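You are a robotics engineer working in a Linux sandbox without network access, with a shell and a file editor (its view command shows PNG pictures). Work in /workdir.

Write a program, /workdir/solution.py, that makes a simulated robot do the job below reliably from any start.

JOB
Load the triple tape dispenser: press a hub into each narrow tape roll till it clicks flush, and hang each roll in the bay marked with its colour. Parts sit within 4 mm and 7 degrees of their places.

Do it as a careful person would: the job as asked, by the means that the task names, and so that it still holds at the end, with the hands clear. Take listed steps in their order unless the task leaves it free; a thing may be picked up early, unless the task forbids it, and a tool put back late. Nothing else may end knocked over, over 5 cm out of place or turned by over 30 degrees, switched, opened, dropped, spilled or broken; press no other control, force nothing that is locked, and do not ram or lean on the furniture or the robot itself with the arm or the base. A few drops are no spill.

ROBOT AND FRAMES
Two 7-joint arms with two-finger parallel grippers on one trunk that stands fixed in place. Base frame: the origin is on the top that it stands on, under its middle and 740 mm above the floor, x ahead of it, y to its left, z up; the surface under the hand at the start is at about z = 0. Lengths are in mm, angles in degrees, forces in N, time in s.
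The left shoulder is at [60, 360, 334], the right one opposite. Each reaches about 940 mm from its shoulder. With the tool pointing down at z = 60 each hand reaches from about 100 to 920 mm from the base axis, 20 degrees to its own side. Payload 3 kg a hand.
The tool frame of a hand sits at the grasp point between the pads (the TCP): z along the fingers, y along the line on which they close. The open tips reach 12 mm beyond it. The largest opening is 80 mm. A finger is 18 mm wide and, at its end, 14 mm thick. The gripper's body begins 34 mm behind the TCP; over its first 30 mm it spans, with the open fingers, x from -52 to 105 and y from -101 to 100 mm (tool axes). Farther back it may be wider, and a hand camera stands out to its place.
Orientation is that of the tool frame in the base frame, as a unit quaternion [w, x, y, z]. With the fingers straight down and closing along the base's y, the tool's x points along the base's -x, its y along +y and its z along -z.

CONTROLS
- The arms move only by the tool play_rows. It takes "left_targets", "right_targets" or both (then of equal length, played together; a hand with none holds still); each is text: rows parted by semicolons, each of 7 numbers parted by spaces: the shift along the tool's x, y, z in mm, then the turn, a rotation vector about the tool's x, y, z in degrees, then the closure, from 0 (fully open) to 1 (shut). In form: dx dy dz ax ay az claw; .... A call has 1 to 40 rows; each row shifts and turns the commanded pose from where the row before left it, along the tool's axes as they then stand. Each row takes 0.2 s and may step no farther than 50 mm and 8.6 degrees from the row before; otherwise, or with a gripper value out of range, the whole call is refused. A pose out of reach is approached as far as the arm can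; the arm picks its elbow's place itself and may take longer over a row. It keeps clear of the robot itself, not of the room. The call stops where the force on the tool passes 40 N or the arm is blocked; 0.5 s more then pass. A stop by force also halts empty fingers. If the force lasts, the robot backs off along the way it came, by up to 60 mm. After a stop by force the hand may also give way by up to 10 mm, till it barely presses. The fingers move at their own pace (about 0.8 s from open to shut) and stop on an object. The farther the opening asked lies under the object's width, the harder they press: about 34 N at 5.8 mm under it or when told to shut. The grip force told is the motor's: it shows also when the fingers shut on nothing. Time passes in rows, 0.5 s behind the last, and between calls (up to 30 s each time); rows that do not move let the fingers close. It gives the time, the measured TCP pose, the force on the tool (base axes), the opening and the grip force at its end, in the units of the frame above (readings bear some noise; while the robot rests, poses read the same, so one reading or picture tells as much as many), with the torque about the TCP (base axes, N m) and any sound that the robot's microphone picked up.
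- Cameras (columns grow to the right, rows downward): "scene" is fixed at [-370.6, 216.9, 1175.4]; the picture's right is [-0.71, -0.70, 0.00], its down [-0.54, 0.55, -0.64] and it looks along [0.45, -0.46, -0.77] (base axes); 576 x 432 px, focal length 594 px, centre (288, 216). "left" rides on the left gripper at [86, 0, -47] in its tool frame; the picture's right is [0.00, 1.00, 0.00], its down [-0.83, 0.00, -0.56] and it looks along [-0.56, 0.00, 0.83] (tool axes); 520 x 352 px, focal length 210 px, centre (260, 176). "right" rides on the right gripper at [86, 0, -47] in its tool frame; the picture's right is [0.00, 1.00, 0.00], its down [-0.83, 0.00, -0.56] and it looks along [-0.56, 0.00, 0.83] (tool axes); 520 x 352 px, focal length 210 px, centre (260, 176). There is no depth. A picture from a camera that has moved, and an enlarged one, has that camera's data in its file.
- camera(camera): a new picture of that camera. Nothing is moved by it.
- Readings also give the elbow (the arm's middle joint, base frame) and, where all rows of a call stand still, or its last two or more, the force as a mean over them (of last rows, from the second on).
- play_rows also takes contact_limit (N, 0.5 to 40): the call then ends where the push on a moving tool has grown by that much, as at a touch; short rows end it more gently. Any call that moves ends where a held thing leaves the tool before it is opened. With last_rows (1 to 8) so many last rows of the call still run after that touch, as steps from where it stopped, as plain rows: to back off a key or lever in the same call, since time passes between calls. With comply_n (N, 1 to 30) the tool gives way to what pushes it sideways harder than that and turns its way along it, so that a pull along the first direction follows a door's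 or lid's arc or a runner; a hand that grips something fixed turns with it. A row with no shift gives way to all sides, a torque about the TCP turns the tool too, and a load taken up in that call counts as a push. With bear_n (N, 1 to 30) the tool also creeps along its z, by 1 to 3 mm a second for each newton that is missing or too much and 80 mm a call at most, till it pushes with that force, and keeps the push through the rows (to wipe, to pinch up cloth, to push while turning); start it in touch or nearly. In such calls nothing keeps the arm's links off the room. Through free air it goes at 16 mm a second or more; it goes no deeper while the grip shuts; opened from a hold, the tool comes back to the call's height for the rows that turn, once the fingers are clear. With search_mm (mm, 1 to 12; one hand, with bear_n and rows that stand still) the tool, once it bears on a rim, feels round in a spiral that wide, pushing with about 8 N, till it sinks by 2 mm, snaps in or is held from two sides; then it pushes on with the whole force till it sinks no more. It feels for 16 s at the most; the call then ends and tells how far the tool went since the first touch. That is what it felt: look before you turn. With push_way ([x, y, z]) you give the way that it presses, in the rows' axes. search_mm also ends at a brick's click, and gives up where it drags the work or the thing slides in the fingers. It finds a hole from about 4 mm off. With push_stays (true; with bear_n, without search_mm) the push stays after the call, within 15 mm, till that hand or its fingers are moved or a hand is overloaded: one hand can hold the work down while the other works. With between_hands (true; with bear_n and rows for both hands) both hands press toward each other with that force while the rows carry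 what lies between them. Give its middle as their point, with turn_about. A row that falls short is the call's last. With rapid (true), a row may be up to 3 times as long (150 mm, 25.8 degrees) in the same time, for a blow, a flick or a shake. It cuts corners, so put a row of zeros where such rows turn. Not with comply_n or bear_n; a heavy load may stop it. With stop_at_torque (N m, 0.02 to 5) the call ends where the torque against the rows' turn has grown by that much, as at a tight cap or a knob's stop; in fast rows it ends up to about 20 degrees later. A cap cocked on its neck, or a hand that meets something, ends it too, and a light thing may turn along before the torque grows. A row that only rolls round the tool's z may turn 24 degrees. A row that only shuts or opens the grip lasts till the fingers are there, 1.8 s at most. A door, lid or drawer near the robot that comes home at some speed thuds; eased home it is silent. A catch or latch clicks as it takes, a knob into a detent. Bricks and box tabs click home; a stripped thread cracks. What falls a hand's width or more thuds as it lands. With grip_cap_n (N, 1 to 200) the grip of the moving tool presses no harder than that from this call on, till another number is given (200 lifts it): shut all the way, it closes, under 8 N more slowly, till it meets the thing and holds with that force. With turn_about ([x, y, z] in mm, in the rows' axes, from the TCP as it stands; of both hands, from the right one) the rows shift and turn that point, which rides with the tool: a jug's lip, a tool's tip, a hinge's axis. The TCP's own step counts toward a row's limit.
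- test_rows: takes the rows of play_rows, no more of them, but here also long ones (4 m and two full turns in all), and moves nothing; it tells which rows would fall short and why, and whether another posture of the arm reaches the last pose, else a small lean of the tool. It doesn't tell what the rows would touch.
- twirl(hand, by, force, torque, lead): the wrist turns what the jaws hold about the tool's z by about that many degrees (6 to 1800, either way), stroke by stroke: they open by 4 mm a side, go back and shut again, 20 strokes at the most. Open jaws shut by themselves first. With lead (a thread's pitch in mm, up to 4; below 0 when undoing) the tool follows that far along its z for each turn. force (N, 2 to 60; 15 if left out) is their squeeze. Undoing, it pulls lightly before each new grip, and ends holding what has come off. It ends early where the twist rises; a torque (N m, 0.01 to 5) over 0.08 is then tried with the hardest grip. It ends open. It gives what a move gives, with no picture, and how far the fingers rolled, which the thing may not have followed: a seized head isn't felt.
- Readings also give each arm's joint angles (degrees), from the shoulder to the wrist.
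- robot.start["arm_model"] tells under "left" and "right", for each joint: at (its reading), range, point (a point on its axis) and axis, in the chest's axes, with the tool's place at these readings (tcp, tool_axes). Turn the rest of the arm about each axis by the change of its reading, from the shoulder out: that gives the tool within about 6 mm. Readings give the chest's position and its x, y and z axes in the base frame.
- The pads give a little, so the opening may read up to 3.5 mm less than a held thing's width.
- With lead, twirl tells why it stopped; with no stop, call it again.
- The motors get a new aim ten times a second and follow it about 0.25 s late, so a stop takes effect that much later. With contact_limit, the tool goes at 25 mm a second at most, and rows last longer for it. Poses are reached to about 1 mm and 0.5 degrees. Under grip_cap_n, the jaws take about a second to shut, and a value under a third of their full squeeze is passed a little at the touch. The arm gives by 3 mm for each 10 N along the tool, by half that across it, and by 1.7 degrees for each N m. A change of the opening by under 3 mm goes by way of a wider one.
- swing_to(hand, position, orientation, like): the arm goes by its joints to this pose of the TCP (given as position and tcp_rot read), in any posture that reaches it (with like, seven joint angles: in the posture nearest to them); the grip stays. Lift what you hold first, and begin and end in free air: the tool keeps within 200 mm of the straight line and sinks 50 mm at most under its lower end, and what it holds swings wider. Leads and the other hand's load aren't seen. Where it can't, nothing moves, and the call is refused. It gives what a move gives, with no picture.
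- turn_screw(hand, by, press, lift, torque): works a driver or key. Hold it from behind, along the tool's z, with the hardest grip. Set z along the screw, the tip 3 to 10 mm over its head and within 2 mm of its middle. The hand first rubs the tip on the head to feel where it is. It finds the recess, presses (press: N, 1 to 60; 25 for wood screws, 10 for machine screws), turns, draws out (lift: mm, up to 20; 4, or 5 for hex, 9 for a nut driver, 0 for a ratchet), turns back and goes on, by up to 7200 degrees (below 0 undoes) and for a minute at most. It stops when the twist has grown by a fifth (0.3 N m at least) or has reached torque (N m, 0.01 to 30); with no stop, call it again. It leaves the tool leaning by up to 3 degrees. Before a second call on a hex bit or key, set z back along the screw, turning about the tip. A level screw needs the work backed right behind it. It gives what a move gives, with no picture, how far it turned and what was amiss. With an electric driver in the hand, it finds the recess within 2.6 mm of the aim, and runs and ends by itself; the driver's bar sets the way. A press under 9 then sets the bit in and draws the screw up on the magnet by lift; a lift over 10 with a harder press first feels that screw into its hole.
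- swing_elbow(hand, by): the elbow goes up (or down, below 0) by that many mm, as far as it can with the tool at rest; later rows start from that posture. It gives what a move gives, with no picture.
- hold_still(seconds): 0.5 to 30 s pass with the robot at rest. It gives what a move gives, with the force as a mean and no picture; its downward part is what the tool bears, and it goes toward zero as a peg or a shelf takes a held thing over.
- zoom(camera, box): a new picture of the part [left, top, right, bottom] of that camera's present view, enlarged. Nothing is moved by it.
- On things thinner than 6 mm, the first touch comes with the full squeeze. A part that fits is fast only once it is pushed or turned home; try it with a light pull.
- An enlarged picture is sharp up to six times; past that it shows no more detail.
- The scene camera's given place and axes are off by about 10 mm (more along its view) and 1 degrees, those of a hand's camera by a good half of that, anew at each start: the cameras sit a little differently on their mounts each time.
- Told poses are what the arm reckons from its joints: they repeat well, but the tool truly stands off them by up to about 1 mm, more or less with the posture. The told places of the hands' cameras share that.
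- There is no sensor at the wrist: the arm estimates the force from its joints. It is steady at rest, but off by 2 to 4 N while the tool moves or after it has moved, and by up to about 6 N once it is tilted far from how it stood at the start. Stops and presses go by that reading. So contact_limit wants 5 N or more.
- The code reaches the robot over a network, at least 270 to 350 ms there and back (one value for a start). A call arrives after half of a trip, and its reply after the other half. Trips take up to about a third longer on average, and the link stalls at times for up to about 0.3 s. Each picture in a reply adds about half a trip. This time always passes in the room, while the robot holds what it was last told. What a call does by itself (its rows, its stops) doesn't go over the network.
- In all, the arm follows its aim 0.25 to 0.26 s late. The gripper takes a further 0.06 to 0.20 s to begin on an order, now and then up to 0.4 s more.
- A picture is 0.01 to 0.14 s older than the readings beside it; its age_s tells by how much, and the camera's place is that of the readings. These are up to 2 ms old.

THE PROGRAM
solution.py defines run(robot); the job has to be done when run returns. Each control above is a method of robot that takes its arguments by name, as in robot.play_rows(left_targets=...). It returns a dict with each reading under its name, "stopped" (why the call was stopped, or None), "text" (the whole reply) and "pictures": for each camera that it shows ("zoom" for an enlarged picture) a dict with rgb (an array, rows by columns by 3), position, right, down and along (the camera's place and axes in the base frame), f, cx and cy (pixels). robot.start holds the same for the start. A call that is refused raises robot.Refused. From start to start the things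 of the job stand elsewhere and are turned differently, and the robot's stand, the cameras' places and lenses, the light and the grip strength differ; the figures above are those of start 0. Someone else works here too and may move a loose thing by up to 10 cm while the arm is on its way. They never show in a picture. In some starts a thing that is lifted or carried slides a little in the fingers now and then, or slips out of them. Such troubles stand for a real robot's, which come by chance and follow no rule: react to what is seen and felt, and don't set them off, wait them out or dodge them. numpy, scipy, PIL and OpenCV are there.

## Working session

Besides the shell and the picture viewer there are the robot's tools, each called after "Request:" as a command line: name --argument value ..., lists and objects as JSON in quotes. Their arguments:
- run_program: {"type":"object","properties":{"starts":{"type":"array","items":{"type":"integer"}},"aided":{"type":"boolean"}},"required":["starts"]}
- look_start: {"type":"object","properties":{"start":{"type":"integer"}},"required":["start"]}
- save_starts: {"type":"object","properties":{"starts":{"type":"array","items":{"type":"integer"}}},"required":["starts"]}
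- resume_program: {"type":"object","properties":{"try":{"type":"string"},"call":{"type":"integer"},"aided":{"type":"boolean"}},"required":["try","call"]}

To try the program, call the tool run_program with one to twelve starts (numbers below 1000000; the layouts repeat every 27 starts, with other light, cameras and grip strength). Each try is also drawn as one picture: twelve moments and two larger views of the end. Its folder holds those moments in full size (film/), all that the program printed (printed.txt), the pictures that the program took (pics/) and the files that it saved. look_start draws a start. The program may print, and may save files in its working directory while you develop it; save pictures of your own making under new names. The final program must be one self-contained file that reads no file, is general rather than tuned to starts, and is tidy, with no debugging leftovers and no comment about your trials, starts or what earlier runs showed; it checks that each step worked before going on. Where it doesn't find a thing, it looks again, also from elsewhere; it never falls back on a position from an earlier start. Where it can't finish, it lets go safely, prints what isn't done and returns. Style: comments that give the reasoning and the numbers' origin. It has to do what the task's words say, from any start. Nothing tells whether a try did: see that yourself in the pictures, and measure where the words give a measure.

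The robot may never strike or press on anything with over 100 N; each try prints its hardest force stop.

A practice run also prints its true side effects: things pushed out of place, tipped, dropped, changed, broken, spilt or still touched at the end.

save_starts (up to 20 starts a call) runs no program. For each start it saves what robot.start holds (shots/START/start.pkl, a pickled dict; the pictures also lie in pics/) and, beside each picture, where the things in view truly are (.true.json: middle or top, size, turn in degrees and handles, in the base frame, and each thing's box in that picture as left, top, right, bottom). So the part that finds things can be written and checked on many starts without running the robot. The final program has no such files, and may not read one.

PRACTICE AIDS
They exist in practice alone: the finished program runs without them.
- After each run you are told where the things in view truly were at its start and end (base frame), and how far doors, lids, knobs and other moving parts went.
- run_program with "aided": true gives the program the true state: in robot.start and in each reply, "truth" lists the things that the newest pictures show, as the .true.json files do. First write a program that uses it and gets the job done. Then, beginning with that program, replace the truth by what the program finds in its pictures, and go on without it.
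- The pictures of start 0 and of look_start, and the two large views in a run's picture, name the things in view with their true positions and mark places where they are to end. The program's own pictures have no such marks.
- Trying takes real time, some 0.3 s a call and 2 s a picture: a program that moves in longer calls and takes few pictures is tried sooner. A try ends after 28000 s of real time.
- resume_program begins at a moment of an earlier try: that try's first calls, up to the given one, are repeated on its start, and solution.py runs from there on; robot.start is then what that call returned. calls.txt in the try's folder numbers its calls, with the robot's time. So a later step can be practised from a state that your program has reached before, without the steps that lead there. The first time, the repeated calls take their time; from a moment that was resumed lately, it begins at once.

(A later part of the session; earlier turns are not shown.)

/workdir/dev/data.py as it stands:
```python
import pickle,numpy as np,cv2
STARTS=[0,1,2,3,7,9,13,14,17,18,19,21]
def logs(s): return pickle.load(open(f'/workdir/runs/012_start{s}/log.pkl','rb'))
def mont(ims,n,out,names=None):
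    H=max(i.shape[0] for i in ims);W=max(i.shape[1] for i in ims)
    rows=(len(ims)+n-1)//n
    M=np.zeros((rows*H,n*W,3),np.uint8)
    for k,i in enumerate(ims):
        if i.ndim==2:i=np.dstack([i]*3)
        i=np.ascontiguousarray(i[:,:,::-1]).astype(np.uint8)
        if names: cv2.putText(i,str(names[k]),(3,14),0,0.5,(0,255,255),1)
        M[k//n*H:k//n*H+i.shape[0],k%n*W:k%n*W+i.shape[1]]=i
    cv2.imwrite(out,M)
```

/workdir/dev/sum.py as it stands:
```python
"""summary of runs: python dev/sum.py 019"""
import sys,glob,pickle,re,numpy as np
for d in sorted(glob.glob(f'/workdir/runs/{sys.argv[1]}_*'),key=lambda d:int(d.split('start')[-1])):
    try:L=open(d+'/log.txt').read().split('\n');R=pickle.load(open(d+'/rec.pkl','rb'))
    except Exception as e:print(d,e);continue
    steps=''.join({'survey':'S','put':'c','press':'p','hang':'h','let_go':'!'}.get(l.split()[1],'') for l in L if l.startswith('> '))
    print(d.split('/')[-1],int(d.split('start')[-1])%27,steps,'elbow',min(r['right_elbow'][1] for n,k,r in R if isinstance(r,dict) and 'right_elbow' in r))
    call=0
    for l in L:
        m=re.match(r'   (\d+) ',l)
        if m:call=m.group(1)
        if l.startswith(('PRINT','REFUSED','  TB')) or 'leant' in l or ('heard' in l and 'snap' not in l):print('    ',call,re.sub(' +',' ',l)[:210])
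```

Request:
run_program --starts '[300,301,302,303,304,305,306,307,308,309,310,311]'

```text
start 300: the program ran to its end; ended at 458 s after 216 calls; force stops 0; side effects: none; picture: runs/030_start300/film.png
truly, at the start (base frame, mm): triple tape dispenser middle [197.0, 30.0, 46.0], turned 96.0 degrees; narrow red tape roll middle [357.0, -179.0, 24.0], turned -110.0 degrees; narrow green tape roll middle [289.0, -386.0, 22.0], turned -101.0 degrees; narrow yellow tape roll middle [144.0, -208.0, 20.0], turned 151.0 degrees; tape hub middle [151.0, 250.0, 21.0], turned 176.0 degrees; tape hub middle [351.0, 267.0, 24.0], turned 87.0 degrees; tape hub middle [255.0, 217.0, 24.0], turned 87.0 degrees; tape loading leaflet middle [563.0, 107.0, 133.0], turned -90.0 degrees; steel roller middle [300.0, 413.0, 23.0], turned 90.0 degrees; hub board middle [304.0, 269.0, 6.0], turned -93.0 degrees; steel roller middle [300.0, 475.0, 23.0], turned 90.0 degrees; roller board middle [300.0, 475.0, 7.0], turned -90.0 degrees; rubber roller middle [300.0, 537.0, 23.0], turned 90.0 degrees
truly, at the end (base frame, mm): triple tape dispenser middle [197.0, 30.0, 46.0], turned 96.0 degrees; narrow red tape roll middle [167.0, -22.0, 70.0], turned -174.0 degrees; narrow green tape roll middle [162.0, 27.0, 70.0], turned -174.0 degrees; narrow yellow tape roll middle [158.0, 76.0, 70.0], turned 6.0 degrees; tape hub middle [162.0, 27.0, 70.0], turned -174.0 degrees; tape hub middle [167.0, -22.0, 70.0], turned 6.0 degrees; tape hub middle [158.0, 76.0, 70.0], turned -174.0 degrees; tape loading leaflet middle [563.0, 107.0, 133.0], turned -90.0 degrees; hub board middle [304.0, 269.0, 6.0], turned -93.0 degrees; steel roller middle [300.0,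 413.0, 23.0], turned 90.0 degrees

start 301: the program ran to its end; ended at 727 s after 328 calls; force stops 0; side effects: none; picture: runs/030_start301/film.png
truly, at the start (base frame, mm): triple tape dispenser middle [326.0, -352.0, 46.0], turned -91.0 degrees; narrow red tape roll middle [404.0, -512.0, 24.0], turned -83.0 degrees; narrow green tape roll middle [269.0, -761.0, 20.0], turned 103.0 degrees; tape hub middle [197.0, -66.0, 24.0], turned 87.0 degrees; tape hub middle [288.0, -124.0, 24.0], turned 87.0 degrees; tape hub middle [192.0, -174.0, 24.0], turned 87.0 degrees; tape roll board middle [286.0, -602.0, 6.0], turned -89.0 degrees; tape loading leaflet middle [582.0, -325.0, 133.0], turned -90.0 degrees; steel roller middle [300.0, 13.0, 23.0], turned 90.0 degrees; steel roller middle [300.0, 75.0, 23.0], turned 90.0 degrees; roller board middle [300.0, 75.0, 7.0], turned -90.0 degrees; rubber roller middle [300.0, 137.0, 23.0], turned 90.0 degrees; hub board middle [241.0, -122.0, 6.0], turned -93.0 degrees
truly, at the end (base frame, mm): triple tape dispenser middle [326.0, -352.0, 46.0], turned -91.0 degrees; narrow red tape roll middle [361.0, -304.0, 70.0], turned 179.0 degrees; narrow green tape roll middle [360.0, -354.0, 70.0], turned -1.0 degrees; narrow yellow tape roll middle [360.0, -405.0, 70.0], turned -1.0 degrees; tape hub middle [361.0, -304.0, 70.0], turned 179.0 degrees; tape hub middle [360.0, -405.0, 70.0], turned -1.0 degrees; tape hub middle [360.0, -354.0, 70.0], turned -1.0 degrees; tape loading leaflet middle [582.0, -325.0, 133.0], turned -90.0 degrees; hub board middle [241.0, -122.0, 6.0], turned -93.0 degrees; steel roller middle [300.0, 13.0, 23.0], turned 90.0 degrees; tape roll board middle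 [286.0, -602.0, 6.0], turned -89.0 degrees
Setback: the yellow roll has moved
Setback: the yellow roll has moved
Setback: the right hand did not get there (stopped in row 11 (right hand): the held thing left the tool; the commanded pose is now the measured one)
Setback: the right hand did not get there (stopped in row 1 (right hand): the held thing left the tool; the commanded pose is now the measured one)
Setback: the right hand did not get there (stopped in row 7 (right hand): the held thing left the tool; the commanded pose is now the measured one)

start 302: the program ran to its end; ended at 490 s after 224 calls; force stops 0; side effects: none; picture: runs/030_start302/film.png
truly, at the start (base frame, mm): triple tape dispenser middle [355.0, 28.0, 46.0], turned -96.0 degrees; narrow red tape roll middle [426.0, -324.0, 24.0], turned 5.0 degrees; narrow green tape roll middle [250.0, -377.0, 20.0], turned 43.0 degrees; narrow yellow tape roll middle [268.0, -149.0, 24.0], turned -178.0 degrees; tape hub middle [257.0, 323.0, 24.0], turned 76.0 degrees; tape hub middle [335.0, 248.0, 24.0], turned 76.0 degrees; tape hub middle [231.0, 218.0, 24.0], turned 76.0 degrees; tape loading leaflet middle [598.0, -30.0, 133.0], turned -88.0 degrees; steel roller middle [300.0, 413.0, 23.0], turned 90.0 degrees; steel roller middle [300.0, 475.0, 23.0], turned 90.0 degrees; hub board middle [289.0, 259.0, 6.0], turned -104.0 degrees; roller board middle [300.0, 475.0, 7.0], turned -90.0 degrees; rubber roller middle [300.0, 537.0, 23.0], turned 90.0 degrees; thumb nut middle [450.0, 645.0, 8.0], turned 90.0 degrees
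truly, at the end (base frame, mm): triple tape dispenser middle [355.0, 28.0, 46.0], turned -96.0 degrees; narrow red tape roll middle [395.0, 75.0, 70.0], turned 174.0 degrees; narrow green tape roll middle [390.0, 25.0, 70.0], turned 174.0 degrees; narrow yellow tape roll middle [386.0, -26.0, 70.0], turned -6.0 degrees; tape hub middle [386.0, -26.0, 70.0], turned 174.0 degrees; tape hub middle [390.0, 25.0, 70.0], turned -6.0 degrees; tape hub middle [395.0, 75.0, 70.0], turned 174.0 degrees; hub board middle [289.0, 259.0, 6.0], turned -104.0 degrees; tape loading leaflet middle [598.0, -30.0, 133.0], turned -88.0 degrees; tape roll board middle [318.0, -227.0, 6.0], turned -98.0 degrees; steel roller middle [300.0, 413.0, 23.0], turned 90.0 degrees

start 303: the program ran to its end; ended at 468 s after 206 calls; force stops 0; side effects: none; picture: runs/030_start303/film.png
truly, at the start (base frame, mm): triple tape dispenser middle [309.0, 30.0, 46.0], turned -81.0 degrees; narrow red tape roll middle [408.0, -264.0, 24.0], turned -69.0 degrees; narrow green tape roll middle [280.0, -375.0, 24.0], turned 122.0 degrees; narrow yellow tape roll middle [205.0, -224.0, 24.0], turned -143.0 degrees; tape hub middle [251.0, 328.0, 24.0], turned 86.0 degrees; tape hub middle [341.0, 267.0, 24.0], turned 86.0 degrees; tape hub middle [243.0, 220.0, 24.0], turned 86.0 degrees; tape loading leaflet middle [591.0, 57.0, 133.0], turned -85.0 degrees; hub board middle [294.0, 271.0, 6.0], turned -94.0 degrees; steel roller middle [300.0, 413.0, 23.0], turned 90.0 degrees; steel roller middle [300.0, 475.0, 23.0], turned 90.0 degrees; roller board middle [300.0, 475.0, 7.0], turned -90.0 degrees; rubber roller middle [300.0, 537.0, 23.0], turned 90.0 degrees
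truly, at the end (base frame, mm): triple tape dispenser middle [309.0, 30.0, 46.0], turned -81.0 degrees; narrow red tape roll middle [336.0, 84.0, 70.0], turned 8.0 degrees; narrow green tape roll middle [343.0, 36.0, 70.0], turned -171.0 degrees; narrow yellow tape roll middle [352.0, -15.0, 70.0], turned -172.0 degrees; tape hub middle [336.0, 84.0, 70.0], turned -172.0 degrees; tape hub middle [352.0, -15.0, 70.0], turned 8.0 degrees; tape hub middle [343.0, 36.0, 70.0], turned -171.0 degrees; tape loading leaflet middle [591.0, 57.0, 133.0], turned -85.0 degrees; hub board middle [294.0, 271.0, 6.0], turned -94.0 degrees; steel roller middle [300.0, 413.0, 23.0], turned 90.0 degrees

start 304: the program ran to its end; ended at 515 s after 228 calls; force stops 0; side effects: none; picture: runs/030_start304/film.png
truly, at the start (base frame, mm): triple tape dispenser middle [282.0, -351.0, 46.0], turned -90.0 degrees; narrow red tape roll middle [331.0, -535.0, 24.0], turned -104.0 degrees; narrow green tape roll middle [169.0, -732.0, 21.0], turned -91.0 degrees; narrow yellow tape roll middle [124.0, -535.0, 21.0], turned 56.0 degrees; tape hub middle [267.0, -95.0, 24.0], turned 90.0 degrees; tape hub middle [461.0, -258.0, 21.0], turned 179.0 degrees; tape hub middle [267.0, -203.0, 24.0], turned 90.0 degrees; tape loading leaflet middle [615.0, -397.0, 133.0], turned -91.0 degrees; steel roller middle [300.0, 13.0, 23.0], turned 90.0 degrees; hub board middle [314.0, -149.0, 6.0], turned -90.0 degrees; steel roller middle [300.0, 75.0, 23.0], turned 90.0 degrees
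truly, at the end (base frame, mm): triple tape dispenser middle [282.0, -351.0, 46.0], turned -90.0 degrees; narrow red tape roll middle [316.0, -300.0, 70.0], turned 0.0 degrees; narrow green tape roll middle [316.0, -351.0, 70.0], turned 0.0 degrees; narrow yellow tape roll middle [316.0, -401.0, 70.0], turned -180.0 degrees; tape hub middle [316.0, -300.0, 70.0], turned -180.0 degrees; tape hub middle [316.0, -351.0, 70.0], turned -180.0 degrees; tape hub middle [316.0, -401.0, 70.0], turned -180.0 degrees; hub board middle [314.0, -149.0, 6.0], turned -90.0 degrees; tape loading leaflet middle [615.0, -397.0, 133.0], turned -91.0 degrees; steel roller middle [300.0, 13.0, 23.0], turned 90.0 degrees; tape roll board middle [264.0, -598.0, 6.0], turned -89.0 degrees

start 305: the program ran to its end; ended at 475 s after 221 calls; force stops 0; side effects: none; picture: runs/030_start305/film.png
truly, at the start (base frame, mm): triple tape dispenser middle [333.0, 42.0, 46.0], turned 90.0 degrees; narrow red tape roll middle [415.0, -176.0, 24.0], turned 44.0 degrees; narrow green tape roll middle [239.0, -316.0, 21.0], turned -3.0 degrees; narrow yellow tape roll middle [237.0, -140.0, 22.0], turned 143.0 degrees; tape hub middle [276.0, 306.0, 24.0], turned 94.0 degrees; tape hub middle [374.0, 259.0, 24.0], turned 94.0 degrees; tape hub middle [284.0, 198.0, 24.0], turned 94.0 degrees; tape loading leaflet middle [613.0, -68.0, 133.0], turned -89.0 degrees; steel roller middle [300.0, 413.0, 23.0], turned 90.0 degrees; steel roller middle [300.0, 475.0, 23.0], turned 90.0 degrees; hub board middle [327.0, 256.0, 6.0], turned -86.0 degrees; roller board middle [300.0, 475.0, 7.0], turned -90.0 degrees; thumb nut middle [450.0, 645.0, 8.0], turned 90.0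 degrees; rubber roller middle [300.0, 537.0, 23.0], turned 90.0 degrees; thumb nut middle [450.0, 720.0, 8.0], turned 90.0 degrees; roller track leaflet middle [613.0, 780.0, 133.0], turned -90.0 degrees
truly, at the end (base frame, mm): triple tape dispenser middle [333.0, 42.0, 46.0], turned 90.0 degrees; narrow red tape roll middle [298.0, -7.0, 70.0], turned 0.0 degrees; narrow green tape roll middle [298.0, 42.0, 70.0], turned 0.0 degrees; narrow yellow tape roll middle [298.0, 93.0, 70.0], turned 1.0 degrees; tape hub middle [298.0, 93.0, 70.0], turned -179.0 degrees; tape hub middle [298.0, -7.0, 70.0], turned 0.0 degrees; tape hub middle [298.0, 42.0, 70.0], turned -180.0 degrees; hub board middle [327.0, 256.0, 6.0], turned -86.0 degrees; tape loading leaflet middle [613.0, -68.0, 133.0], turned -89.0 degrees; steel roller middle [300.0, 413.0, 23.0], turned 90.0 degrees; tape roll board middle [372.0, -212.0, 6.0], turned -90.0 degrees

start 306: the program ran to its end; ended at 567 s after 253 calls; force stops 0; side effects: none; picture: runs/030_start306/film.png
truly, at the start (base frame, mm): triple tape dispenser middle [310.0, -329.0, 46.0], turned -90.0 degrees; narrow red tape roll middle [291.0, -540.0, 24.0], turned 62.0 degrees; narrow green tape roll middle [178.0, -728.0, 22.0], turned -175.0 degrees; narrow yellow tape roll middle [95.0, -600.0, 24.0], turned 98.0 degrees; tape hub middle [173.0, -31.0, 24.0], turned 84.0 degrees; tape hub middle [261.0, -94.0, 24.0], turned 84.0 degrees; tape hub middle [162.0, -138.0, 24.0], turned 84.0 degrees; tape loading leaflet middle [545.0, -254.0, 133.0], turned -90.0 degrees; tape roll board middle [197.0, -587.0, 6.0], turned -88.0 degrees
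truly, at the end (base frame, mm): triple tape dispenser middle [310.0, -329.0, 46.0], turned -90.0 degrees; narrow red tape roll middle [344.0, -280.0, 70.0], turned 0.0 degrees; narrow green tape roll middle [345.0, -331.0, 70.0], turned 0.0 degrees; narrow yellow tape roll middle [344.0, -381.0, 70.0], turned 180.0 degrees; tape hub middle [345.0, -331.0, 70.0], turned 180.0 degrees; tape hub middle [344.0, -280.0, 70.0], turned 0.0 degrees; tape hub middle [344.0, -381.0, 70.0], turned -180.0 degrees; tape loading leaflet middle [545.0, -254.0, 133.0], turned -90.0 degrees; hub board middle [214.0, -89.0, 6.0], turned -96.0 degrees
Setback: the right hand did not get there (stopped in row 5 (right hand): the held thing left the tool; the commanded pose is now the measured one)

start 307: the program ran to its end; ended at 637 s after 297 calls; force stops 0; side effects: none; picture: runs/030_start307/film.png
truly, at the start (base frame, mm): triple tape dispenser middle [296.0, -265.0, 46.0], turned -83.0 degrees; narrow red tape roll middle [432.0, -529.0, 24.0], turned -13.0 degrees; narrow green tape roll middle [229.0, -691.0, 20.0], turned 123.0 degrees; narrow yellow tape roll middle [187.0, -517.0, 19.0], turned 13.0 degrees; tape hub middle [336.0, 24.0, 24.0], turned 93.0 degrees; tape hub middle [434.0, -24.0, 24.0], turned 93.0 degrees; tape hub middle [343.0, -84.0, 24.0], turned 93.0 degrees; tape roll board middle [349.0, -567.0, 6.0], turned -94.0 degrees; hub board middle [387.0, -27.0, 6.0], turned -87.0 degrees; tape loading leaflet middle [618.0, -264.0, 133.0], turned -89.0 degrees; steel roller middle [300.0, 113.0, 23.0], turned 90.0 degrees; steel roller middle [300.0, 175.0, 23.0], turned 90.0 degrees
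truly, at the end (base frame, mm): triple tape dispenser middle [296.0, -265.0, 46.0], turned -83.0 degrees; narrow red tape roll middle [324.0, -211.0, 70.0], turned -173.0 degrees; narrow green tape roll middle [330.0, -261.0, 70.0], turned 7.0 degrees; narrow yellow tape roll middle [337.0, -310.0, 70.0], turned -174.0 degrees; tape hub middle [330.0, -261.0, 70.0], turned 7.0 degrees; tape hub middle [324.0, -211.0, 70.0], turned -173.0 degrees; tape hub middle [337.0, -310.0, 70.0], turned -174.0 degrees; tape loading leaflet middle [618.0, -264.0, 133.0], turned -89.0 degrees; hub board middle [387.0, -27.0, 6.0], turned -87.0 degrees; steel roller middle [300.0, 113.0, 23.0], turned 90.0 degrees
Setback: the green roll has moved
Setback: the right hand did not get there (stopped in row 5 (right hand): the held thing left the tool; the commanded pose is now the measured one)

start 308: the program ran to its end; ended at 526 s after 237 calls; force stops 0; side effects: none; picture: runs/030_start308/film.png
truly, at the start (base frame, mm): triple tape dispenser middle [308.0, -314.0, 46.0], turned -89.0 degrees; narrow red tape roll middle [397.0, -668.0, 24.0], turned -17.0 degrees; narrow green tape roll middle [174.0, -741.0, 20.0], turned 135.0 degrees; narrow yellow tape roll middle [140.0, -549.0, 19.0], turned -38.0 degrees; tape hub middle [267.0, -35.0, 24.0], turned 95.0 degrees; tape hub middle [365.0, -82.0, 24.0], turned 95.0 degrees; tape hub middle [276.0, -143.0, 24.0], turned 95.0 degrees; tape loading leaflet middle [557.0, -261.0, 133.0], turned -94.0 degrees; hub board middle [318.0, -85.0, 6.0], turned -85.0 degrees; steel roller middle [250.0, 63.0, 23.0], turned 90.0 degrees
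truly, at the end (base frame, mm): triple tape dispenser middle [308.0, -314.0, 46.0], turned -89.0 degrees; narrow red tape roll middle [342.0, -262.0, 70.0], turned -179.0 degrees; narrow green tape roll middle [343.0, -312.0, 70.0], turned -178.0 degrees; narrow yellow tape roll middle [343.0, -362.0, 70.0], turned 1.0 degrees; tape hub middle [342.0, -262.0, 70.0], turned -179.0 degrees; tape hub middle [343.0, -312.0, 70.0], turned 2.0 degrees; tape hub middle [343.0, -362.0, 70.0], turned -179.0 degrees; tape loading leaflet middle [557.0, -261.0, 133.0], turned -94.0 degrees; hub board middle [318.0, -85.0, 6.0], turned -85.0 degrees; steel roller middle [250.0, 63.0, 23.0], turned 90.0 degrees
Setback: the green roll has moved
Setback: the green roll has moved

start 309: the program ran to its end; ended at 651 s after 297 calls; force stops 0; side effects: none; picture: runs/030_start309/film.png
truly, at the start (base frame, mm): triple tape dispenser middle [278.0, -64.0, 46.0], turned 93.0 degrees; narrow red tape roll middle [443.0, -455.0, 24.0], turned 108.0 degrees; narrow green tape roll middle [240.0, -510.0, 20.0], turned -101.0 degrees; narrow yellow tape roll middle [283.0, -293.0, 24.0], turned -169.0 degrees; tape hub middle [189.0, 223.0, 24.0], turned 81.0 degrees; tape hub middle [273.0, 154.0, 24.0], turned 81.0 degrees; tape hub middle [171.0, 117.0, 24.0], turned 81.0 degrees; tape loading leaflet middle [591.0, -38.0, 133.0], turned -90.0 degrees; tape roll board middle [345.0, -362.0, 6.0], turned -89.0 degrees; steel roller middle [300.0, 313.0, 23.0], turned 90.0 degrees; hub board middle [227.0, 162.0, 6.0], turned -99.0 degrees; steel roller middle [300.0, 375.0, 23.0], turned 90.0 degrees
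truly, at the end (base frame, mm): triple tape dispenser middle [278.0, -64.0, 46.0], turned 93.0 degrees; narrow red tape roll middle [245.0, -115.0, 70.0], turned -177.0 degrees; narrow green tape roll middle [243.0, -64.0, 70.0], turned 3.0 degrees; narrow yellow tape roll middle [241.0, -15.0, 70.0], turned -177.0 degrees; tape hub middle [243.0, -64.0, 70.0], turned -177.0 degrees; tape hub middle [245.0, -115.0, 70.0], turned -177.0 degrees; tape hub middle [241.0, -15.0, 70.0], turned 3.0 degrees; tape loading leaflet middle [591.0, -38.0, 133.0], turned -90.0 degrees; hub board middle [227.0, 162.0, 6.0], turned -99.0 degrees; steel roller middle [300.0, 313.0, 23.0], turned 90.0 degrees
Setback: the green roll has moved
Setback: the green roll has moved
Setback: the right hand did not get there (stopped in row 7 (right hand): the held thing left the tool; the commanded pose is now the measured one)
Setback: not found: the yellow roll

start 310: the program ran to its end; ended at 541 s after 256 calls; force stops 0; side effects: none; picture: runs/030_start310/film.png
truly, at the start (base frame, mm): triple tape dispenser middle [288.0, -188.0, 46.0], turned -91.0 degrees; narrow red tape roll middle [425.0, -544.0, 24.0], turned 94.0 degrees; narrow green tape roll middle [246.0, -587.0, 22.0], turned 80.0 degrees; narrow yellow tape roll middle [240.0, -428.0, 24.0], turned -89.0 degrees; tape hub middle [265.0, 82.0, 24.0], turned 93.0 degrees; tape hub middle [96.0, -170.0, 21.0], turned 97.0 degrees; tape hub middle [270.0, -25.0, 24.0], turned 93.0 degrees; tape loading leaflet middle [599.0, -174.0, 133.0], turned -93.0 degrees; hub board middle [314.0, 31.0, 6.0], turned -87.0 degrees; tape roll board middle [325.0, -456.0, 6.0], turned -98.0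 degrees; steel roller middle [300.0, 213.0, 23.0], turned 90.0 degrees
truly, at the end (base frame, mm): triple tape dispenser middle [288.0, -188.0, 46.0], turned -91.0 degrees; narrow red tape roll middle [323.0, -138.0, 70.0], turned 179.0 degrees; narrow green tape roll middle [322.0, -187.0, 70.0], turned -1.0 degrees; narrow yellow tape roll middle [322.0, -239.0, 70.0], turned -1.0 degrees; tape hub middle [323.0, -138.0, 70.0], turned 179.0 degrees; tape hub middle [322.0, -239.0, 70.0], turned 179.0 degrees; tape hub middle [322.0, -187.0, 70.0], turned 179.0 degrees; tape loading leaflet middle [599.0, -174.0, 133.0], turned -93.0 degrees; hub board middle [314.0, 31.0, 6.0], turned -87.0 degrees
Setback: the green roll has moved
Setback: the green roll has moved

start 311: the program ran to its end; ended at 460 s after 212 calls; force stops 0; side effects: none; picture: runs/030_start311/film.png
truly, at the start (base frame, mm): triple tape dispenser middle [304.0, -56.0, 46.0], turned -93.0 degrees; narrow red tape roll middle [372.0, -223.0, 24.0], turned 101.0 degrees; narrow green tape roll middle [258.0, -390.0, 24.0], turned -142.0 degrees; narrow yellow tape roll middle [219.0, -232.0, 21.0], turned -91.0 degrees; tape hub middle [202.0, 207.0, 24.0], turned 92.0 degrees; tape hub middle [298.0, 157.0, 24.0], turned 92.0 degrees; tape hub middle [206.0, 100.0, 24.0], turned 92.0 degrees; tape loading leaflet middle [614.0, -70.0, 133.0], turned -90.0 degrees; tape roll board middle [364.0, -316.0, 6.0], turned -85.0 degrees; hub board middle [251.0, 155.0, 6.0], turned -88.0 degrees; steel roller middle [300.0, 313.0, 23.0], turned 90.0 degrees; steel roller middle [300.0, 375.0, 23.0], turned 90.0 degrees
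truly, at the end (base frame, mm): triple tape dispenser middle [304.0, -56.0, 46.0], turned -93.0 degrees; narrow red tape roll middle [341.0, -8.0, 70.0], turned 177.0 degrees; narrow green tape roll middle [338.0, -57.0, 70.0], turned -3.0 degrees; narrow yellow tape roll middle [335.0, -108.0, 70.0], turned -3.0 degrees; tape hub middle [341.0, -8.0, 70.0], turned 177.0 degrees; tape hub middle [335.0, -108.0, 70.0], turned 177.0 degrees; tape hub middle [338.0, -57.0, 70.0], turned 177.0 degrees; hub board middle [251.0, 155.0, 6.0], turned -88.0 degrees; tape loading leaflet middle [614.0, -70.0, 133.0], turned -90.0 degrees; steel roller middle [300.0, 313.0, 23.0], turned 90.0 degrees
```

View /workdir/runs/030_start309/film.png

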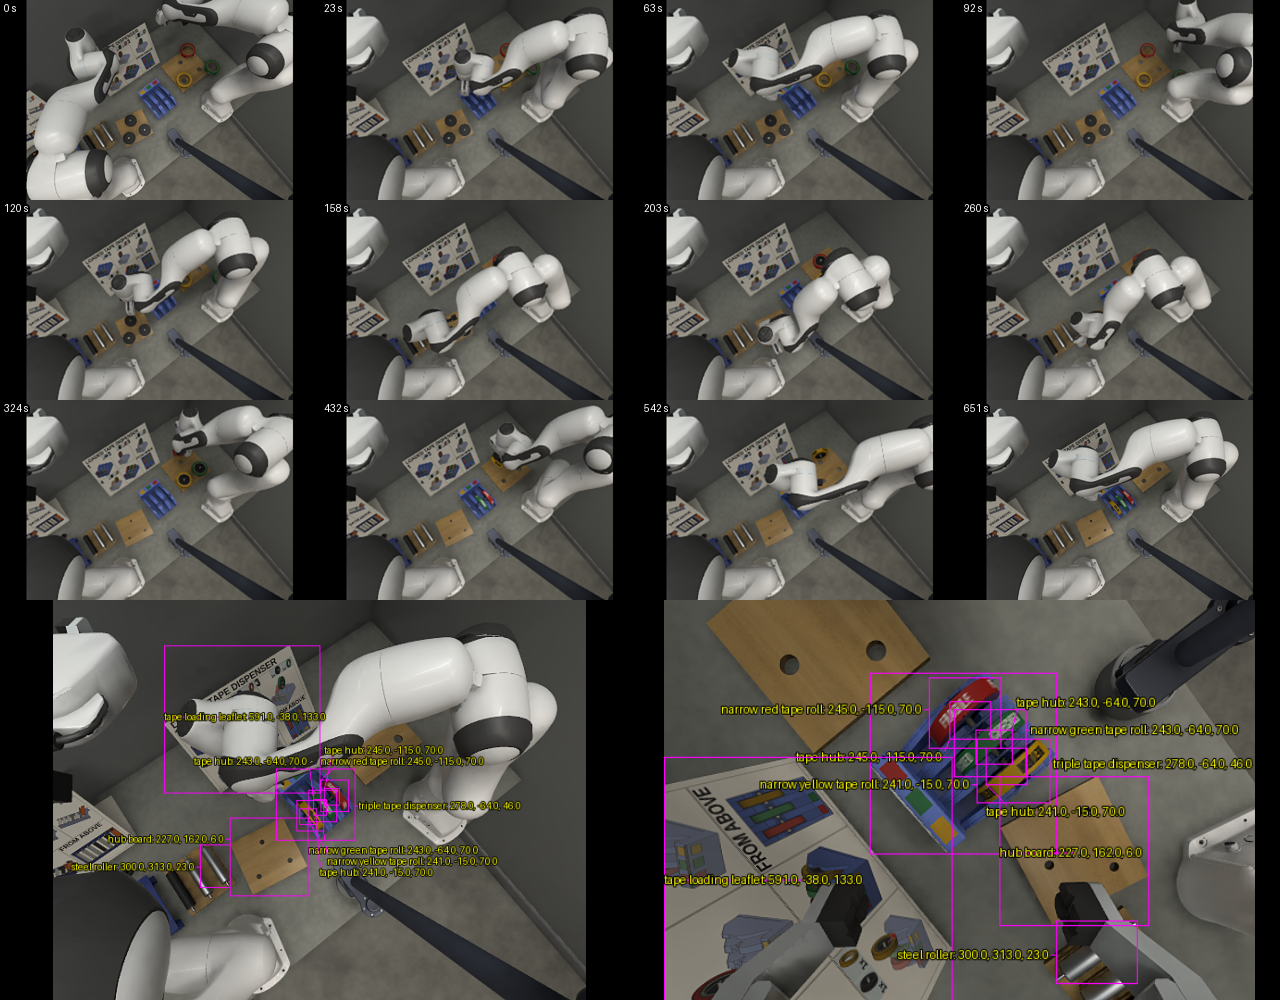

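```bash
cd /workdir && python dev/sum.py 030; cat dev/lg.sh; grep -n "PRINT" runs/030_start309/log.txt; cat src/z_debug.py
```

```text
030_start300 3 ScccpppchchchS elbow -436.2
030_start301 4 Scc!!pp!Spccpc!Sch!SchchchS elbow -575.9
     54 PRINT Setback: the yellow roll has moved
     60 PRINT Setback: the yellow roll has moved
     93  93 go play r t211.5 cpu0.3 [404.2, -349.5, 176.3] F [0, -3, 0] op 0.0 q [10, -19, -9, 166, -5, 33, -3] ['heard: thud', 'stopped in row 11 (right hand): the held thing left the tool; the commanded pose is now t
     93 PRINT Setback: the right hand did not get there (stopped in row 11 (right hand): the held thing left the tool; the commanded pose is now the measured one)
     180 PRINT Setback: the right hand did not get there (stopped in row 1 (right hand): the held thing left the tool; the commanded pose is now the measured one)
     212 PRINT Setback: the right hand did not get there (stopped in row 7 (right hand): the held thing left the tool; the commanded pose is now the measured one)
030_start302 5 SccpppchchchS elbow -416.1
030_start303 6 SccpppchchchS elbow -414.0
030_start304 7 ScccpppchchchS elbow -552.1
030_start305 8 ScccpppchchchS elbow -407.9
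030_start306 9 Sc!SccpppchchchS elbow -554.9
     42  42 go play r t112.1 cpu0.0 [272.5, -629.2, 77.7] F [0, 1, -1] op 0.0 q [-42, 3, -9, 166, 3, 11, -74] ['heard: thud', 'stopped in row 5 (right hand): the held thing left the tool; the commanded pose is now the 
     42 PRINT Setback: the right hand did not get there (stopped in row 5 (right hand): the held thing left the tool; the commanded pose is now the measured one)
030_start307 10 Scccpp!cppch!SchchS elbow -549.9
     100 PRINT Setback: the green roll has moved
     212 PRINT Setback: the right hand did not get there (stopped in row 5 (right hand): the held thing left the tool; the commanded pose is now the measured one)
030_start308 11 Sc!!ccpppchchchS elbow -555.0
     46 PRINT Setback: the green roll has moved
     52 PRINT Setback: the green roll has moved
030_start309 12 S!!cppccpchchch!S!ShS elbow -473.8
     32 PRINT Setback: the green roll has moved
     38 PRINT Setback: the green roll has moved
     226 PRINT Setback: the right hand did not get there (stopped in row 7 (right hand): the held thing left the tool; the commanded pose is now the measured one)
     251 PRINT Setback: not found: the yellow roll
030_start310 13 Sc!!ccppcpchchchS elbow -512.9
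     44 PRINT Setback: the green roll has moved
     50 PRINT Setback: the green roll has moved
030_start311 14 ScccpppchchchS elbow -417.0
#!/bin/bash
# usage: lg.sh run from-pattern nlines
sed -n "/$2/,\$p" /workdir/runs/$1/log.txt | sed 's/ cpu[0-9.]*//; s/ play//; s/  */ /g; s/, /,/g; s/\[ /[/g' | cut -c1-190 | head -${3:-60}
43:PRINT Setback: the green roll has moved
56:PRINT Setback: the green roll has moved
433:PRINT Setback: the right hand did not get there (stopped in row 7 (right hand): the held thing left the tool; the commanded pose is now the measured one)
536:PRINT Setback: not found: the yellow roll


# ---- development logging
import pickle, time, traceback, sys, builtins
np.set_printoptions(precision=1, suppress=True, linewidth=200)
LOGF = globals().get('LOGF', 'log.txt')
def log(*a, **k):
    with open(LOGF, 'a') as f: builtins.print(*a, file=f, **k)
def print(*a): builtins.print(*a); log('PRINT', *a)
def _fmt(a):
    if isinstance(a, Part) and a.pose is None: return a.name
    if isinstance(a, Part): return f'{a.colour or "hub"}{a.pose.p}t{a.pose.tilt:.1f}'
    if isinstance(a, Pose): return f'P{a.p}t{a.tilt:.1f}'
    if isinstance(a, Grip): return _fmt(a.pose)
    if isinstance(a, (list, tuple)): return '[' + ','.join(map(_fmt, a)) + ']'
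    if isinstance(a, View): return 'V'
    if isinstance(a, dict): return '{}'
    if isinstance(a, float): return f'{a:.2f}'
    return str(a)
class Spy:
    def __init__(s, r):
        s.r = r; s.start = r.start; s.Refused = r.Refused; s.rec = [('start', {}, r.start)]; s.T = {}; s.cpu = time.process_time()
    def __getattr__(s, n):
        def call(**k):
            cpu = time.process_time() - s.cpu
            try: r = getattr(s.r, n)(**k)
            except s.Refused as e:
                s.rec.append((n, k, str(e))); log('REFUSED', n, e); raise
            s.rec.append((n, k, r))
            h = 'left' if 'left_targets' in k or k.get('hand') == 'left' else 'right'
            if h + '_position' in r:
                ex = [l[:150] for l in r['text'].split('\n') if not l.startswith(('time', 'left', 'right', 'chest', 'stops so', 'hardest', 'head'))]
                log(f'   {len(s.rec)-1} {sys._getframe(2).f_code.co_name} {n[:4]} {h[0]} t{r["time"]} cpu{cpu:.1f}', r[h + '_position'], 'F', np.round(r[h + '_contact_force']).astype(int).tolist(), 'op', r[h + '_opening'], 'q', np.round(r[h + '_joint angles']).astype(int).tolist(), ex or '')
            else:
                log(f'   {len(s.rec)-1} {n}')
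                for t in r.get('truth') or []:
                    if 'leaflet' in t['name'] or not ('tape' in t['name'] or 'hub' in t['name']): continue
                    key = (t['name'], tuple(t['centre']), t['tilt'])
                    if key not in s.T: s.T[key] = 1; log('      TRUE', t['name'], t['centre'], t['yaw'], t['tilt'])
            s.cpu = time.process_time()
            return r
        return call
def _trace(cls, names):
    for n in names:
        if not hasattr(cls, n): continue
        def wrap(f, n=n):
            def g(self, *a, **k):
                log('>', n, *map(_fmt, a)); r = f(self, *a, **k)
                log('<', n, *[_fmt(x) for x in a if isinstance(x, Part)], '=', _fmt(r), 'grip', _fmt(self.grip))
                if n == 'survey': log('  BENCH', _fmt(self.bench.parts()), _fmt(self.bench.dispenser), _fmt(self.bench.board), _fmt(self.bench.leaflet), self.bench.pressed)
                return r
            return g
        setattr(cls, n, wrap(getattr(cls, n)))
_trace(Job, 'survey gather search grasp put press push_home check_grip hang let_go'.split())
_fit = fit
def fit(views, guess, outline, *a, **k):
    r = _fit(views, guess, outline, *a, **k); f = sys._getframe(1); c = f.f_code.co_name
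    if c == 'settle': c = f.f_back.f_code.co_name
    if hasattr(Job, c) and c not in ('gather','locate_dispenser') and (c!='hanging' or r[1]>0.4): log('      fit', c, len(views), outline.__name__, _fmt(r))
    return r
_cal = calibrate
def calibrate(v):
    r = _cal(v); log('CAL', np.round(r[0], 2).tolist(), r[1], 'TOOL', np.round(np.r_[r[2].p, rotvec(r[2].R)], 3).tolist()); return r
_run = run
def run(robot):
    spy = Spy(robot)
    try: _run(spy)
    except Exception as e: log(*[f'  TB {f.name}:{f.lineno} {f.line}' for f in traceback.extract_tb(e.__traceback__) if f.name!='g'], sep='\n'); print('CRASH', repr(e))
    if LOGF == 'log.txt': pickle.dump(spy.rec, open('rec.pkl', 'wb'))
```

```bash
cd /workdir && sed -n '425,600p' runs/030_start309/log.txt | grep -v "camera\| go \|swin\|^> \|fit hanging" | sed 's/ cpu[0-9.]*//; s/ play//; s/  */ /g; s/, /,/g; s/\[ /[/g' | cut -c1-210; cat dev/rp.py
```

```text
 fit grasp 2 outline [P[435.8 -373.2 66. ]t90.0,0.94]
 fit grasp 1 outline [P[435.8 -373.1 66.4]t89.9,0.85]
 223 feel r t458.4 [436.3,-374.2,117.5] F [0,0,2] op 49.8 q [-13,-2,11,161,1,21,-70] 
 224 jaws r t459.8 [436.3,-374.2,117.6] F [0,0,3] op 23.8 q [-13,-2,11,161,1,21,-70] 
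< grasp yellow[435.8 -373.2 66. ]t90.0 = None grip P[-0.6 1. 51.6]t89.8
PRINT Setback: the right hand did not get there (stopped in row 7 (right hand): the held thing left the tool; the commanded pose is now the measured one)
 227 g hold r t465.7 [440.4,-336.5,260.8] F [-2,1,1] op 0.0 q [-6,-24,10,154,5,49,-78] 
 228 jaws r t466.9 [440.4,-336.5,260.8] F [-2,2,2] op 8.1 q [-6,-24,10,154,5,49,-78] 
< let_go = None grip None
 232 jaws r t474.4 [273.2,-36.1,319.5] F [0,0,2] op 80.0 q [36,-8,20,127,2,91,-2] 
< gather = [the yellow roll] grip None
 fit search 3 outline [P[397.1 -288.8 43.4]t39.2,0.09]
 fit search 2 outline [P[424.5 -377.9 55.4]t34.8,0.34]
 fit search 3 outline [P[400.2 -289.3 36.1]t21.0,0.10]
 fit search 3 outline [P[394.8 -284.6 48.8]t40.7,0.10]
< search the yellow roll = None grip None
< gather = [the yellow roll] grip None
 fit search 3 outline [P[406.1 -360.4 74.2]t11.2,0.18]
 fit search 3 outline [P[384.5 -288.2 47.5]t28.6,0.10]
 fit search 3 outline [P[348.3 -288.3 81.3]t52.7,0.10]
 fit search 3 outline [P[351.4 -276.4 82.4]t56.8,0.10]
< search the yellow roll = None grip None
< gather = [the yellow roll] grip None
 fit search 3 outline [P[406.1 -360.4 74.2]t11.2,0.18]
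 fit search 3 outline [P[384.5 -288.2 47.5]t28.6,0.10]
 fit search 3 outline [P[348.3 -288.3 81.3]t52.7,0.10]
 fit search 3 outline [P[351.4 -276.4 82.4]t56.8,0.10]
< search the yellow roll = None grip None
< gather = [the yellow roll] grip None
 fit search 3 outline [P[293.9 -422. 83.8]t86.6,0.10]
 fit search 3 outline [P[424.6 -361.7 70.2]t69.3,0.19]
 fit search 3 outline [P[293.6 -415.1 92.4]t88.8,0.10]
 fit search 3 outline [P[421. -368.6 68.7]t66.1,0.19]
< search the yellow roll = None grip None
< gather = [the yellow roll] grip None
 fit search 3 outline [P[300.3 -430.2 56.7]t84.2,0.12]
 fit search 3 outline [P[420.3 -369.2 67.6]t66.5,0.19]
 fit search 3 outline [P[424.9 -349.7 53.6]t54.3,0.16]
 fit search 3 outline [P[293.4 -423.8 81.7]t87.2,0.12]
< search the yellow roll = None grip None
< gather = [the yellow roll] grip None
 fit search 3 outline [P[300.3 -430.2 56.7]t84.2,0.12]
 fit search 3 outline [P[420.3 -369.2 67.6]t66.5,0.19]
 fit search 3 outline [P[424.9 -349.7 53.6]t54.3,0.16]
 fit search 3 outline [P[293.4 -423.8 81.7]t87.2,0.12]
< search the yellow roll = None grip None
< gather = [the yellow roll] grip None
 fit search 3 outline [P[300.3 -430.2 56.7]t84.2,0.12]
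 fit search 3 outline [P[420.3 -369.2 67.6]t66.5,0.19]
 fit search 3 outline [P[424.9 -349.7 53.6]t54.3,0.16]
 fit search 3 outline [P[293.4 -423.8 81.7]t87.2,0.12]
< search the yellow roll = None grip None
< gather = [the yellow roll] grip None
PRINT Setback: not found: the yellow roll
 252 g hold r t537.5 [579.3,-404.0,320.4] F [0,0,0] op 80.0 q [9,-4,-13,125,-1,59,1] 
< let_go = None grip None
< gather = [the yellow roll] grip None
 fit search 3 outline [P[371. -311.8 104.4]t30.3,0.08]
 fit search 3 outline [P[378.1 -359.9 45.6]t37.1,0.13]
 fit search 3 outline [P[365.5 -317. 107. ]t17.3,0.09]
 fit search 3 outline [P[356.1 -313.7 103.8]t34.4,0.10]
< search the yellow roll = None grip None
< gather = [the yellow roll] grip None
 fit search 3 outline [P[318.1 -313.5 127.1]t69.5,0.09]
 fit search 3 outline [P[369.7 -380.5 56.6]t42.3,0.15]
 fit search 3 outline [P[382.1 -328.5 61.9]t30.0,0.12]
 fit search 3 outline [P[306.9 -312.3 135.2]t44.9,0.09]
< search the yellow roll = None grip None
< gather = [the yellow roll] grip None
 fit search 3 outline [P[318.1 -313.5 127.1]t69.5,0.09]
 fit search 3 outline [P[369.7 -380.5 56.6]t42.3,0.15]
 fit search 3 outline [P[382.1 -328.5 61.9]t30.0,0.12]
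 fit search 3 outline [P[306.9 -312.3 135.2]t44.9,0.09]
< search the yellow roll = None grip None
< gather = [the yellow roll] grip None
 fit search 3 outline [P[407.1 -365.5 86.7]t63.6,0.17]
 fit search 3 outline [P[391.1 -353.9 100.7]t73.9,0.13]
 fit search 3 outline [P[410.6 -355.3 67.9]t66.6,0.18]
 fit search 3 outline [P[414.2 -365.4 68.7]t21.6,0.20]
< search the yellow roll = None grip None
< gather = [the yellow roll] grip None
"""helpers to look at a recorded run"""
import sys,pickle,re;sys.path.insert(0,'/workdir/dev')
from core import *
from data import mont
np.set_printoptions(precision=1,suppress=True,linewidth=200)
def load(run):
    R=pickle.load(open(f'/workdir/runs/{run}/rec.pkl','rb'));L=open(f'/workdir/runs/{run}/log.txt').read()
    m=re.findall(r'CAL \[(.*?)\] \[(.*?)\]',L);cal=(np.array(eval(m[-1][0])),np.array(m[-1][1].split(),float)) if m else (np.zeros(6),np.zeros(3))
    t=re.findall(r'TOOL \[(.*?)\]',L)
    if t:t=np.array(eval(t[-1]));cal=(*cal,Pose(t[:3],rot(t[3:])))
    else:cal=(*cal,Pose([86,0,-47],[[0.0, -0.827, -0.5622], [1.0, 0.0, 0.0], [0.0, -0.5622, 0.827]]).inverse())
    def view(i,raw=False):
        r=[r for n,k,r in R[:i+1] if isinstance(r,dict) and 'right_position' in r][-1];w,x,y,z=r['right_tcp_rot']
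        v=View(R[i][2]['pictures']['right'],Pose(r['right_position'],Rotation.from_quat([x,y,z,w]).as_matrix()),r['right_opening']);raw or v.correct(*cal);v.raw=R[i][2]['pictures']['right']['rgb'];v.truth=R[i][2].get('truth');return v
    return R,view
def draw(v,pose,outline,k=2,w=110):
    c=v.pixel(pose.p);M=np.array([[k,0,w*k-k*c[0]],[0,k,w*k-k*c[1]]]);im=cv2.warpAffine(v.raw,M,(int(2*w*k),int(2*w*k)),flags=cv2.INTER_CUBIC)
    im=np.clip((im/255)**0.7*300,0,255).astype(np.uint8)
    pts,pix,n,f=find_edges(v,pose,outline,2.5)
    for u in v.pixel(pose(pts)):cv2.circle(im,tuple(np.round(M@[*u,1]).astype(int)),1,(255,255,0),-1)
    for u in pix[f]:cv2.circle(im,tuple(np.round(M@[*u,1]).astype(int)),1,(0,255,255),-1)
    return im
if __name__=='__main__':
    R,view=load(sys.argv[1]);I=list(map(int,sys.argv[2:]));mont([np.clip((view(i).raw/255)**.75*290,0,255) for i in I],min(len(I),2 if len(I)<5 else 3),'/tmp/a.png',I)
```

```bash
cd /workdir && sed -n '600,680p' runs/030_start309/log.txt | grep -v "camera\| go \|swin\|^> \|fit hanging" | sed 's/ cpu[0-9.]*//; s/ play//; s/  */ /g; s/, /,/g; s/\[ /[/g' | cut -c1-210 | head -30; grep -n camera runs/030_start309/log.txt | awk '$2>228 && $2<275{printf $2" "}'; python dev/rp.py 030_start309 $(grep camera runs/030_start309/log.txt | awk '$1>228 && $1<252{printf $1" "}' | cut -d' ' -f1-9)
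```

```text
 fit search 3 outline [P[404.3 -336.7 112.3]t52.2,0.21]
 fit search 3 outline [P[421. -366.8 64. ]t63.3,0.23]
 fit search 3 outline [P[427.3 -371.9 66.1]t75.5,0.30]
 fit search 3 outline [P[262.2 132.7 72.2]t49.3,0.10]
< search the yellow roll = None grip None
< gather = [the yellow roll] grip None
 fit search 3 outline [P[404.3 -336.7 112.3]t52.2,0.21]
 fit search 3 outline [P[421. -366.8 64. ]t63.3,0.23]
 fit search 3 outline [P[427.3 -371.9 66.1]t75.5,0.30]
 fit search 3 outline [P[436.9 -376. 66.5]t89.6,0.89]
 fit search 3 outline [P[437. -376.1 66. ]t90.0,0.88]
< search the yellow roll = P[437. -376.1 66. ]t90.0 grip None
< gather = [] grip None
< survey = None grip None
 BENCH [red[245.3 -115.3 70.6]t89.8,green[244.2 -64.6 69.1]t89.9,yellow[437. -376.1 66. ]t90.0] P[278.3 -63.8 0. ]t0.0 P[344.1 -361.9 0. ]t0.0 P[497.5 -38. 0. ]t0.0 {'green','yellow','red'}
 273 jaws r t602.2 [499.6,-522.9,319.8] F [-1,1,1] op 50.1 q [-18,-12,-3,134,-1,58,1] 
 fit find 1 outline [P[436.9 -375.3 61.9]t89.8,0.99]
 fit find 1 outline [P[437.1 -375.4 66. ]t90.0,0.92]
 fit grasp 2 outline [P[436.9 -375.1 65.1]t89.8,0.96]
 fit grasp 2 outline [P[436.9 -375.4 66. ]t90.0,0.97]
 fit grasp 1 outline [P[436.9 -375.3 65.8]t89.9,0.99]
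 278 feel r t612.3 [444.2,-359.7,113.6] F [-1,1,4] op 50.1 q [-3,3,7,152,-30,38,-36] 
 279 jaws r t613.7 [444.3,-359.4,113.6] F [0,0,3] op 23.8 q [-3,3,7,152,-30,38,-36] 
< grasp yellow[436.9 -375.4 66. ]t90.0 = None grip P[0.1 0.8 50.7]t89.7
 fit check_grip 1 outline [P[238.6 -15.2 177.3]t89.7,0.95]
< check_grip = None grip P[-1.6 0.1 54.6]t89.6
 285 feel r t629.3 [261.8,-14.3,122.2] F [-1,0,0] op 23.7 q [43,5,12,147,22,42,-146] 
 286 jaws r t630.7 [261.7,-14.2,122.3] F [0,-1,2] op 30.6 q [43,5,12,147,22,42,-146] 
< hang yellow[240.8 -14.4 70.8]t89.7 = None grip None
 292 jaws r t641.5 [244.1,-66.0,320.1] F [0,1,0] op 80.0 q [52,-15,6,134,1,91,-1] 
233 235 237 239 241 243 245 247 249 251 254 256 258 260 262 264 266 268 272 
```

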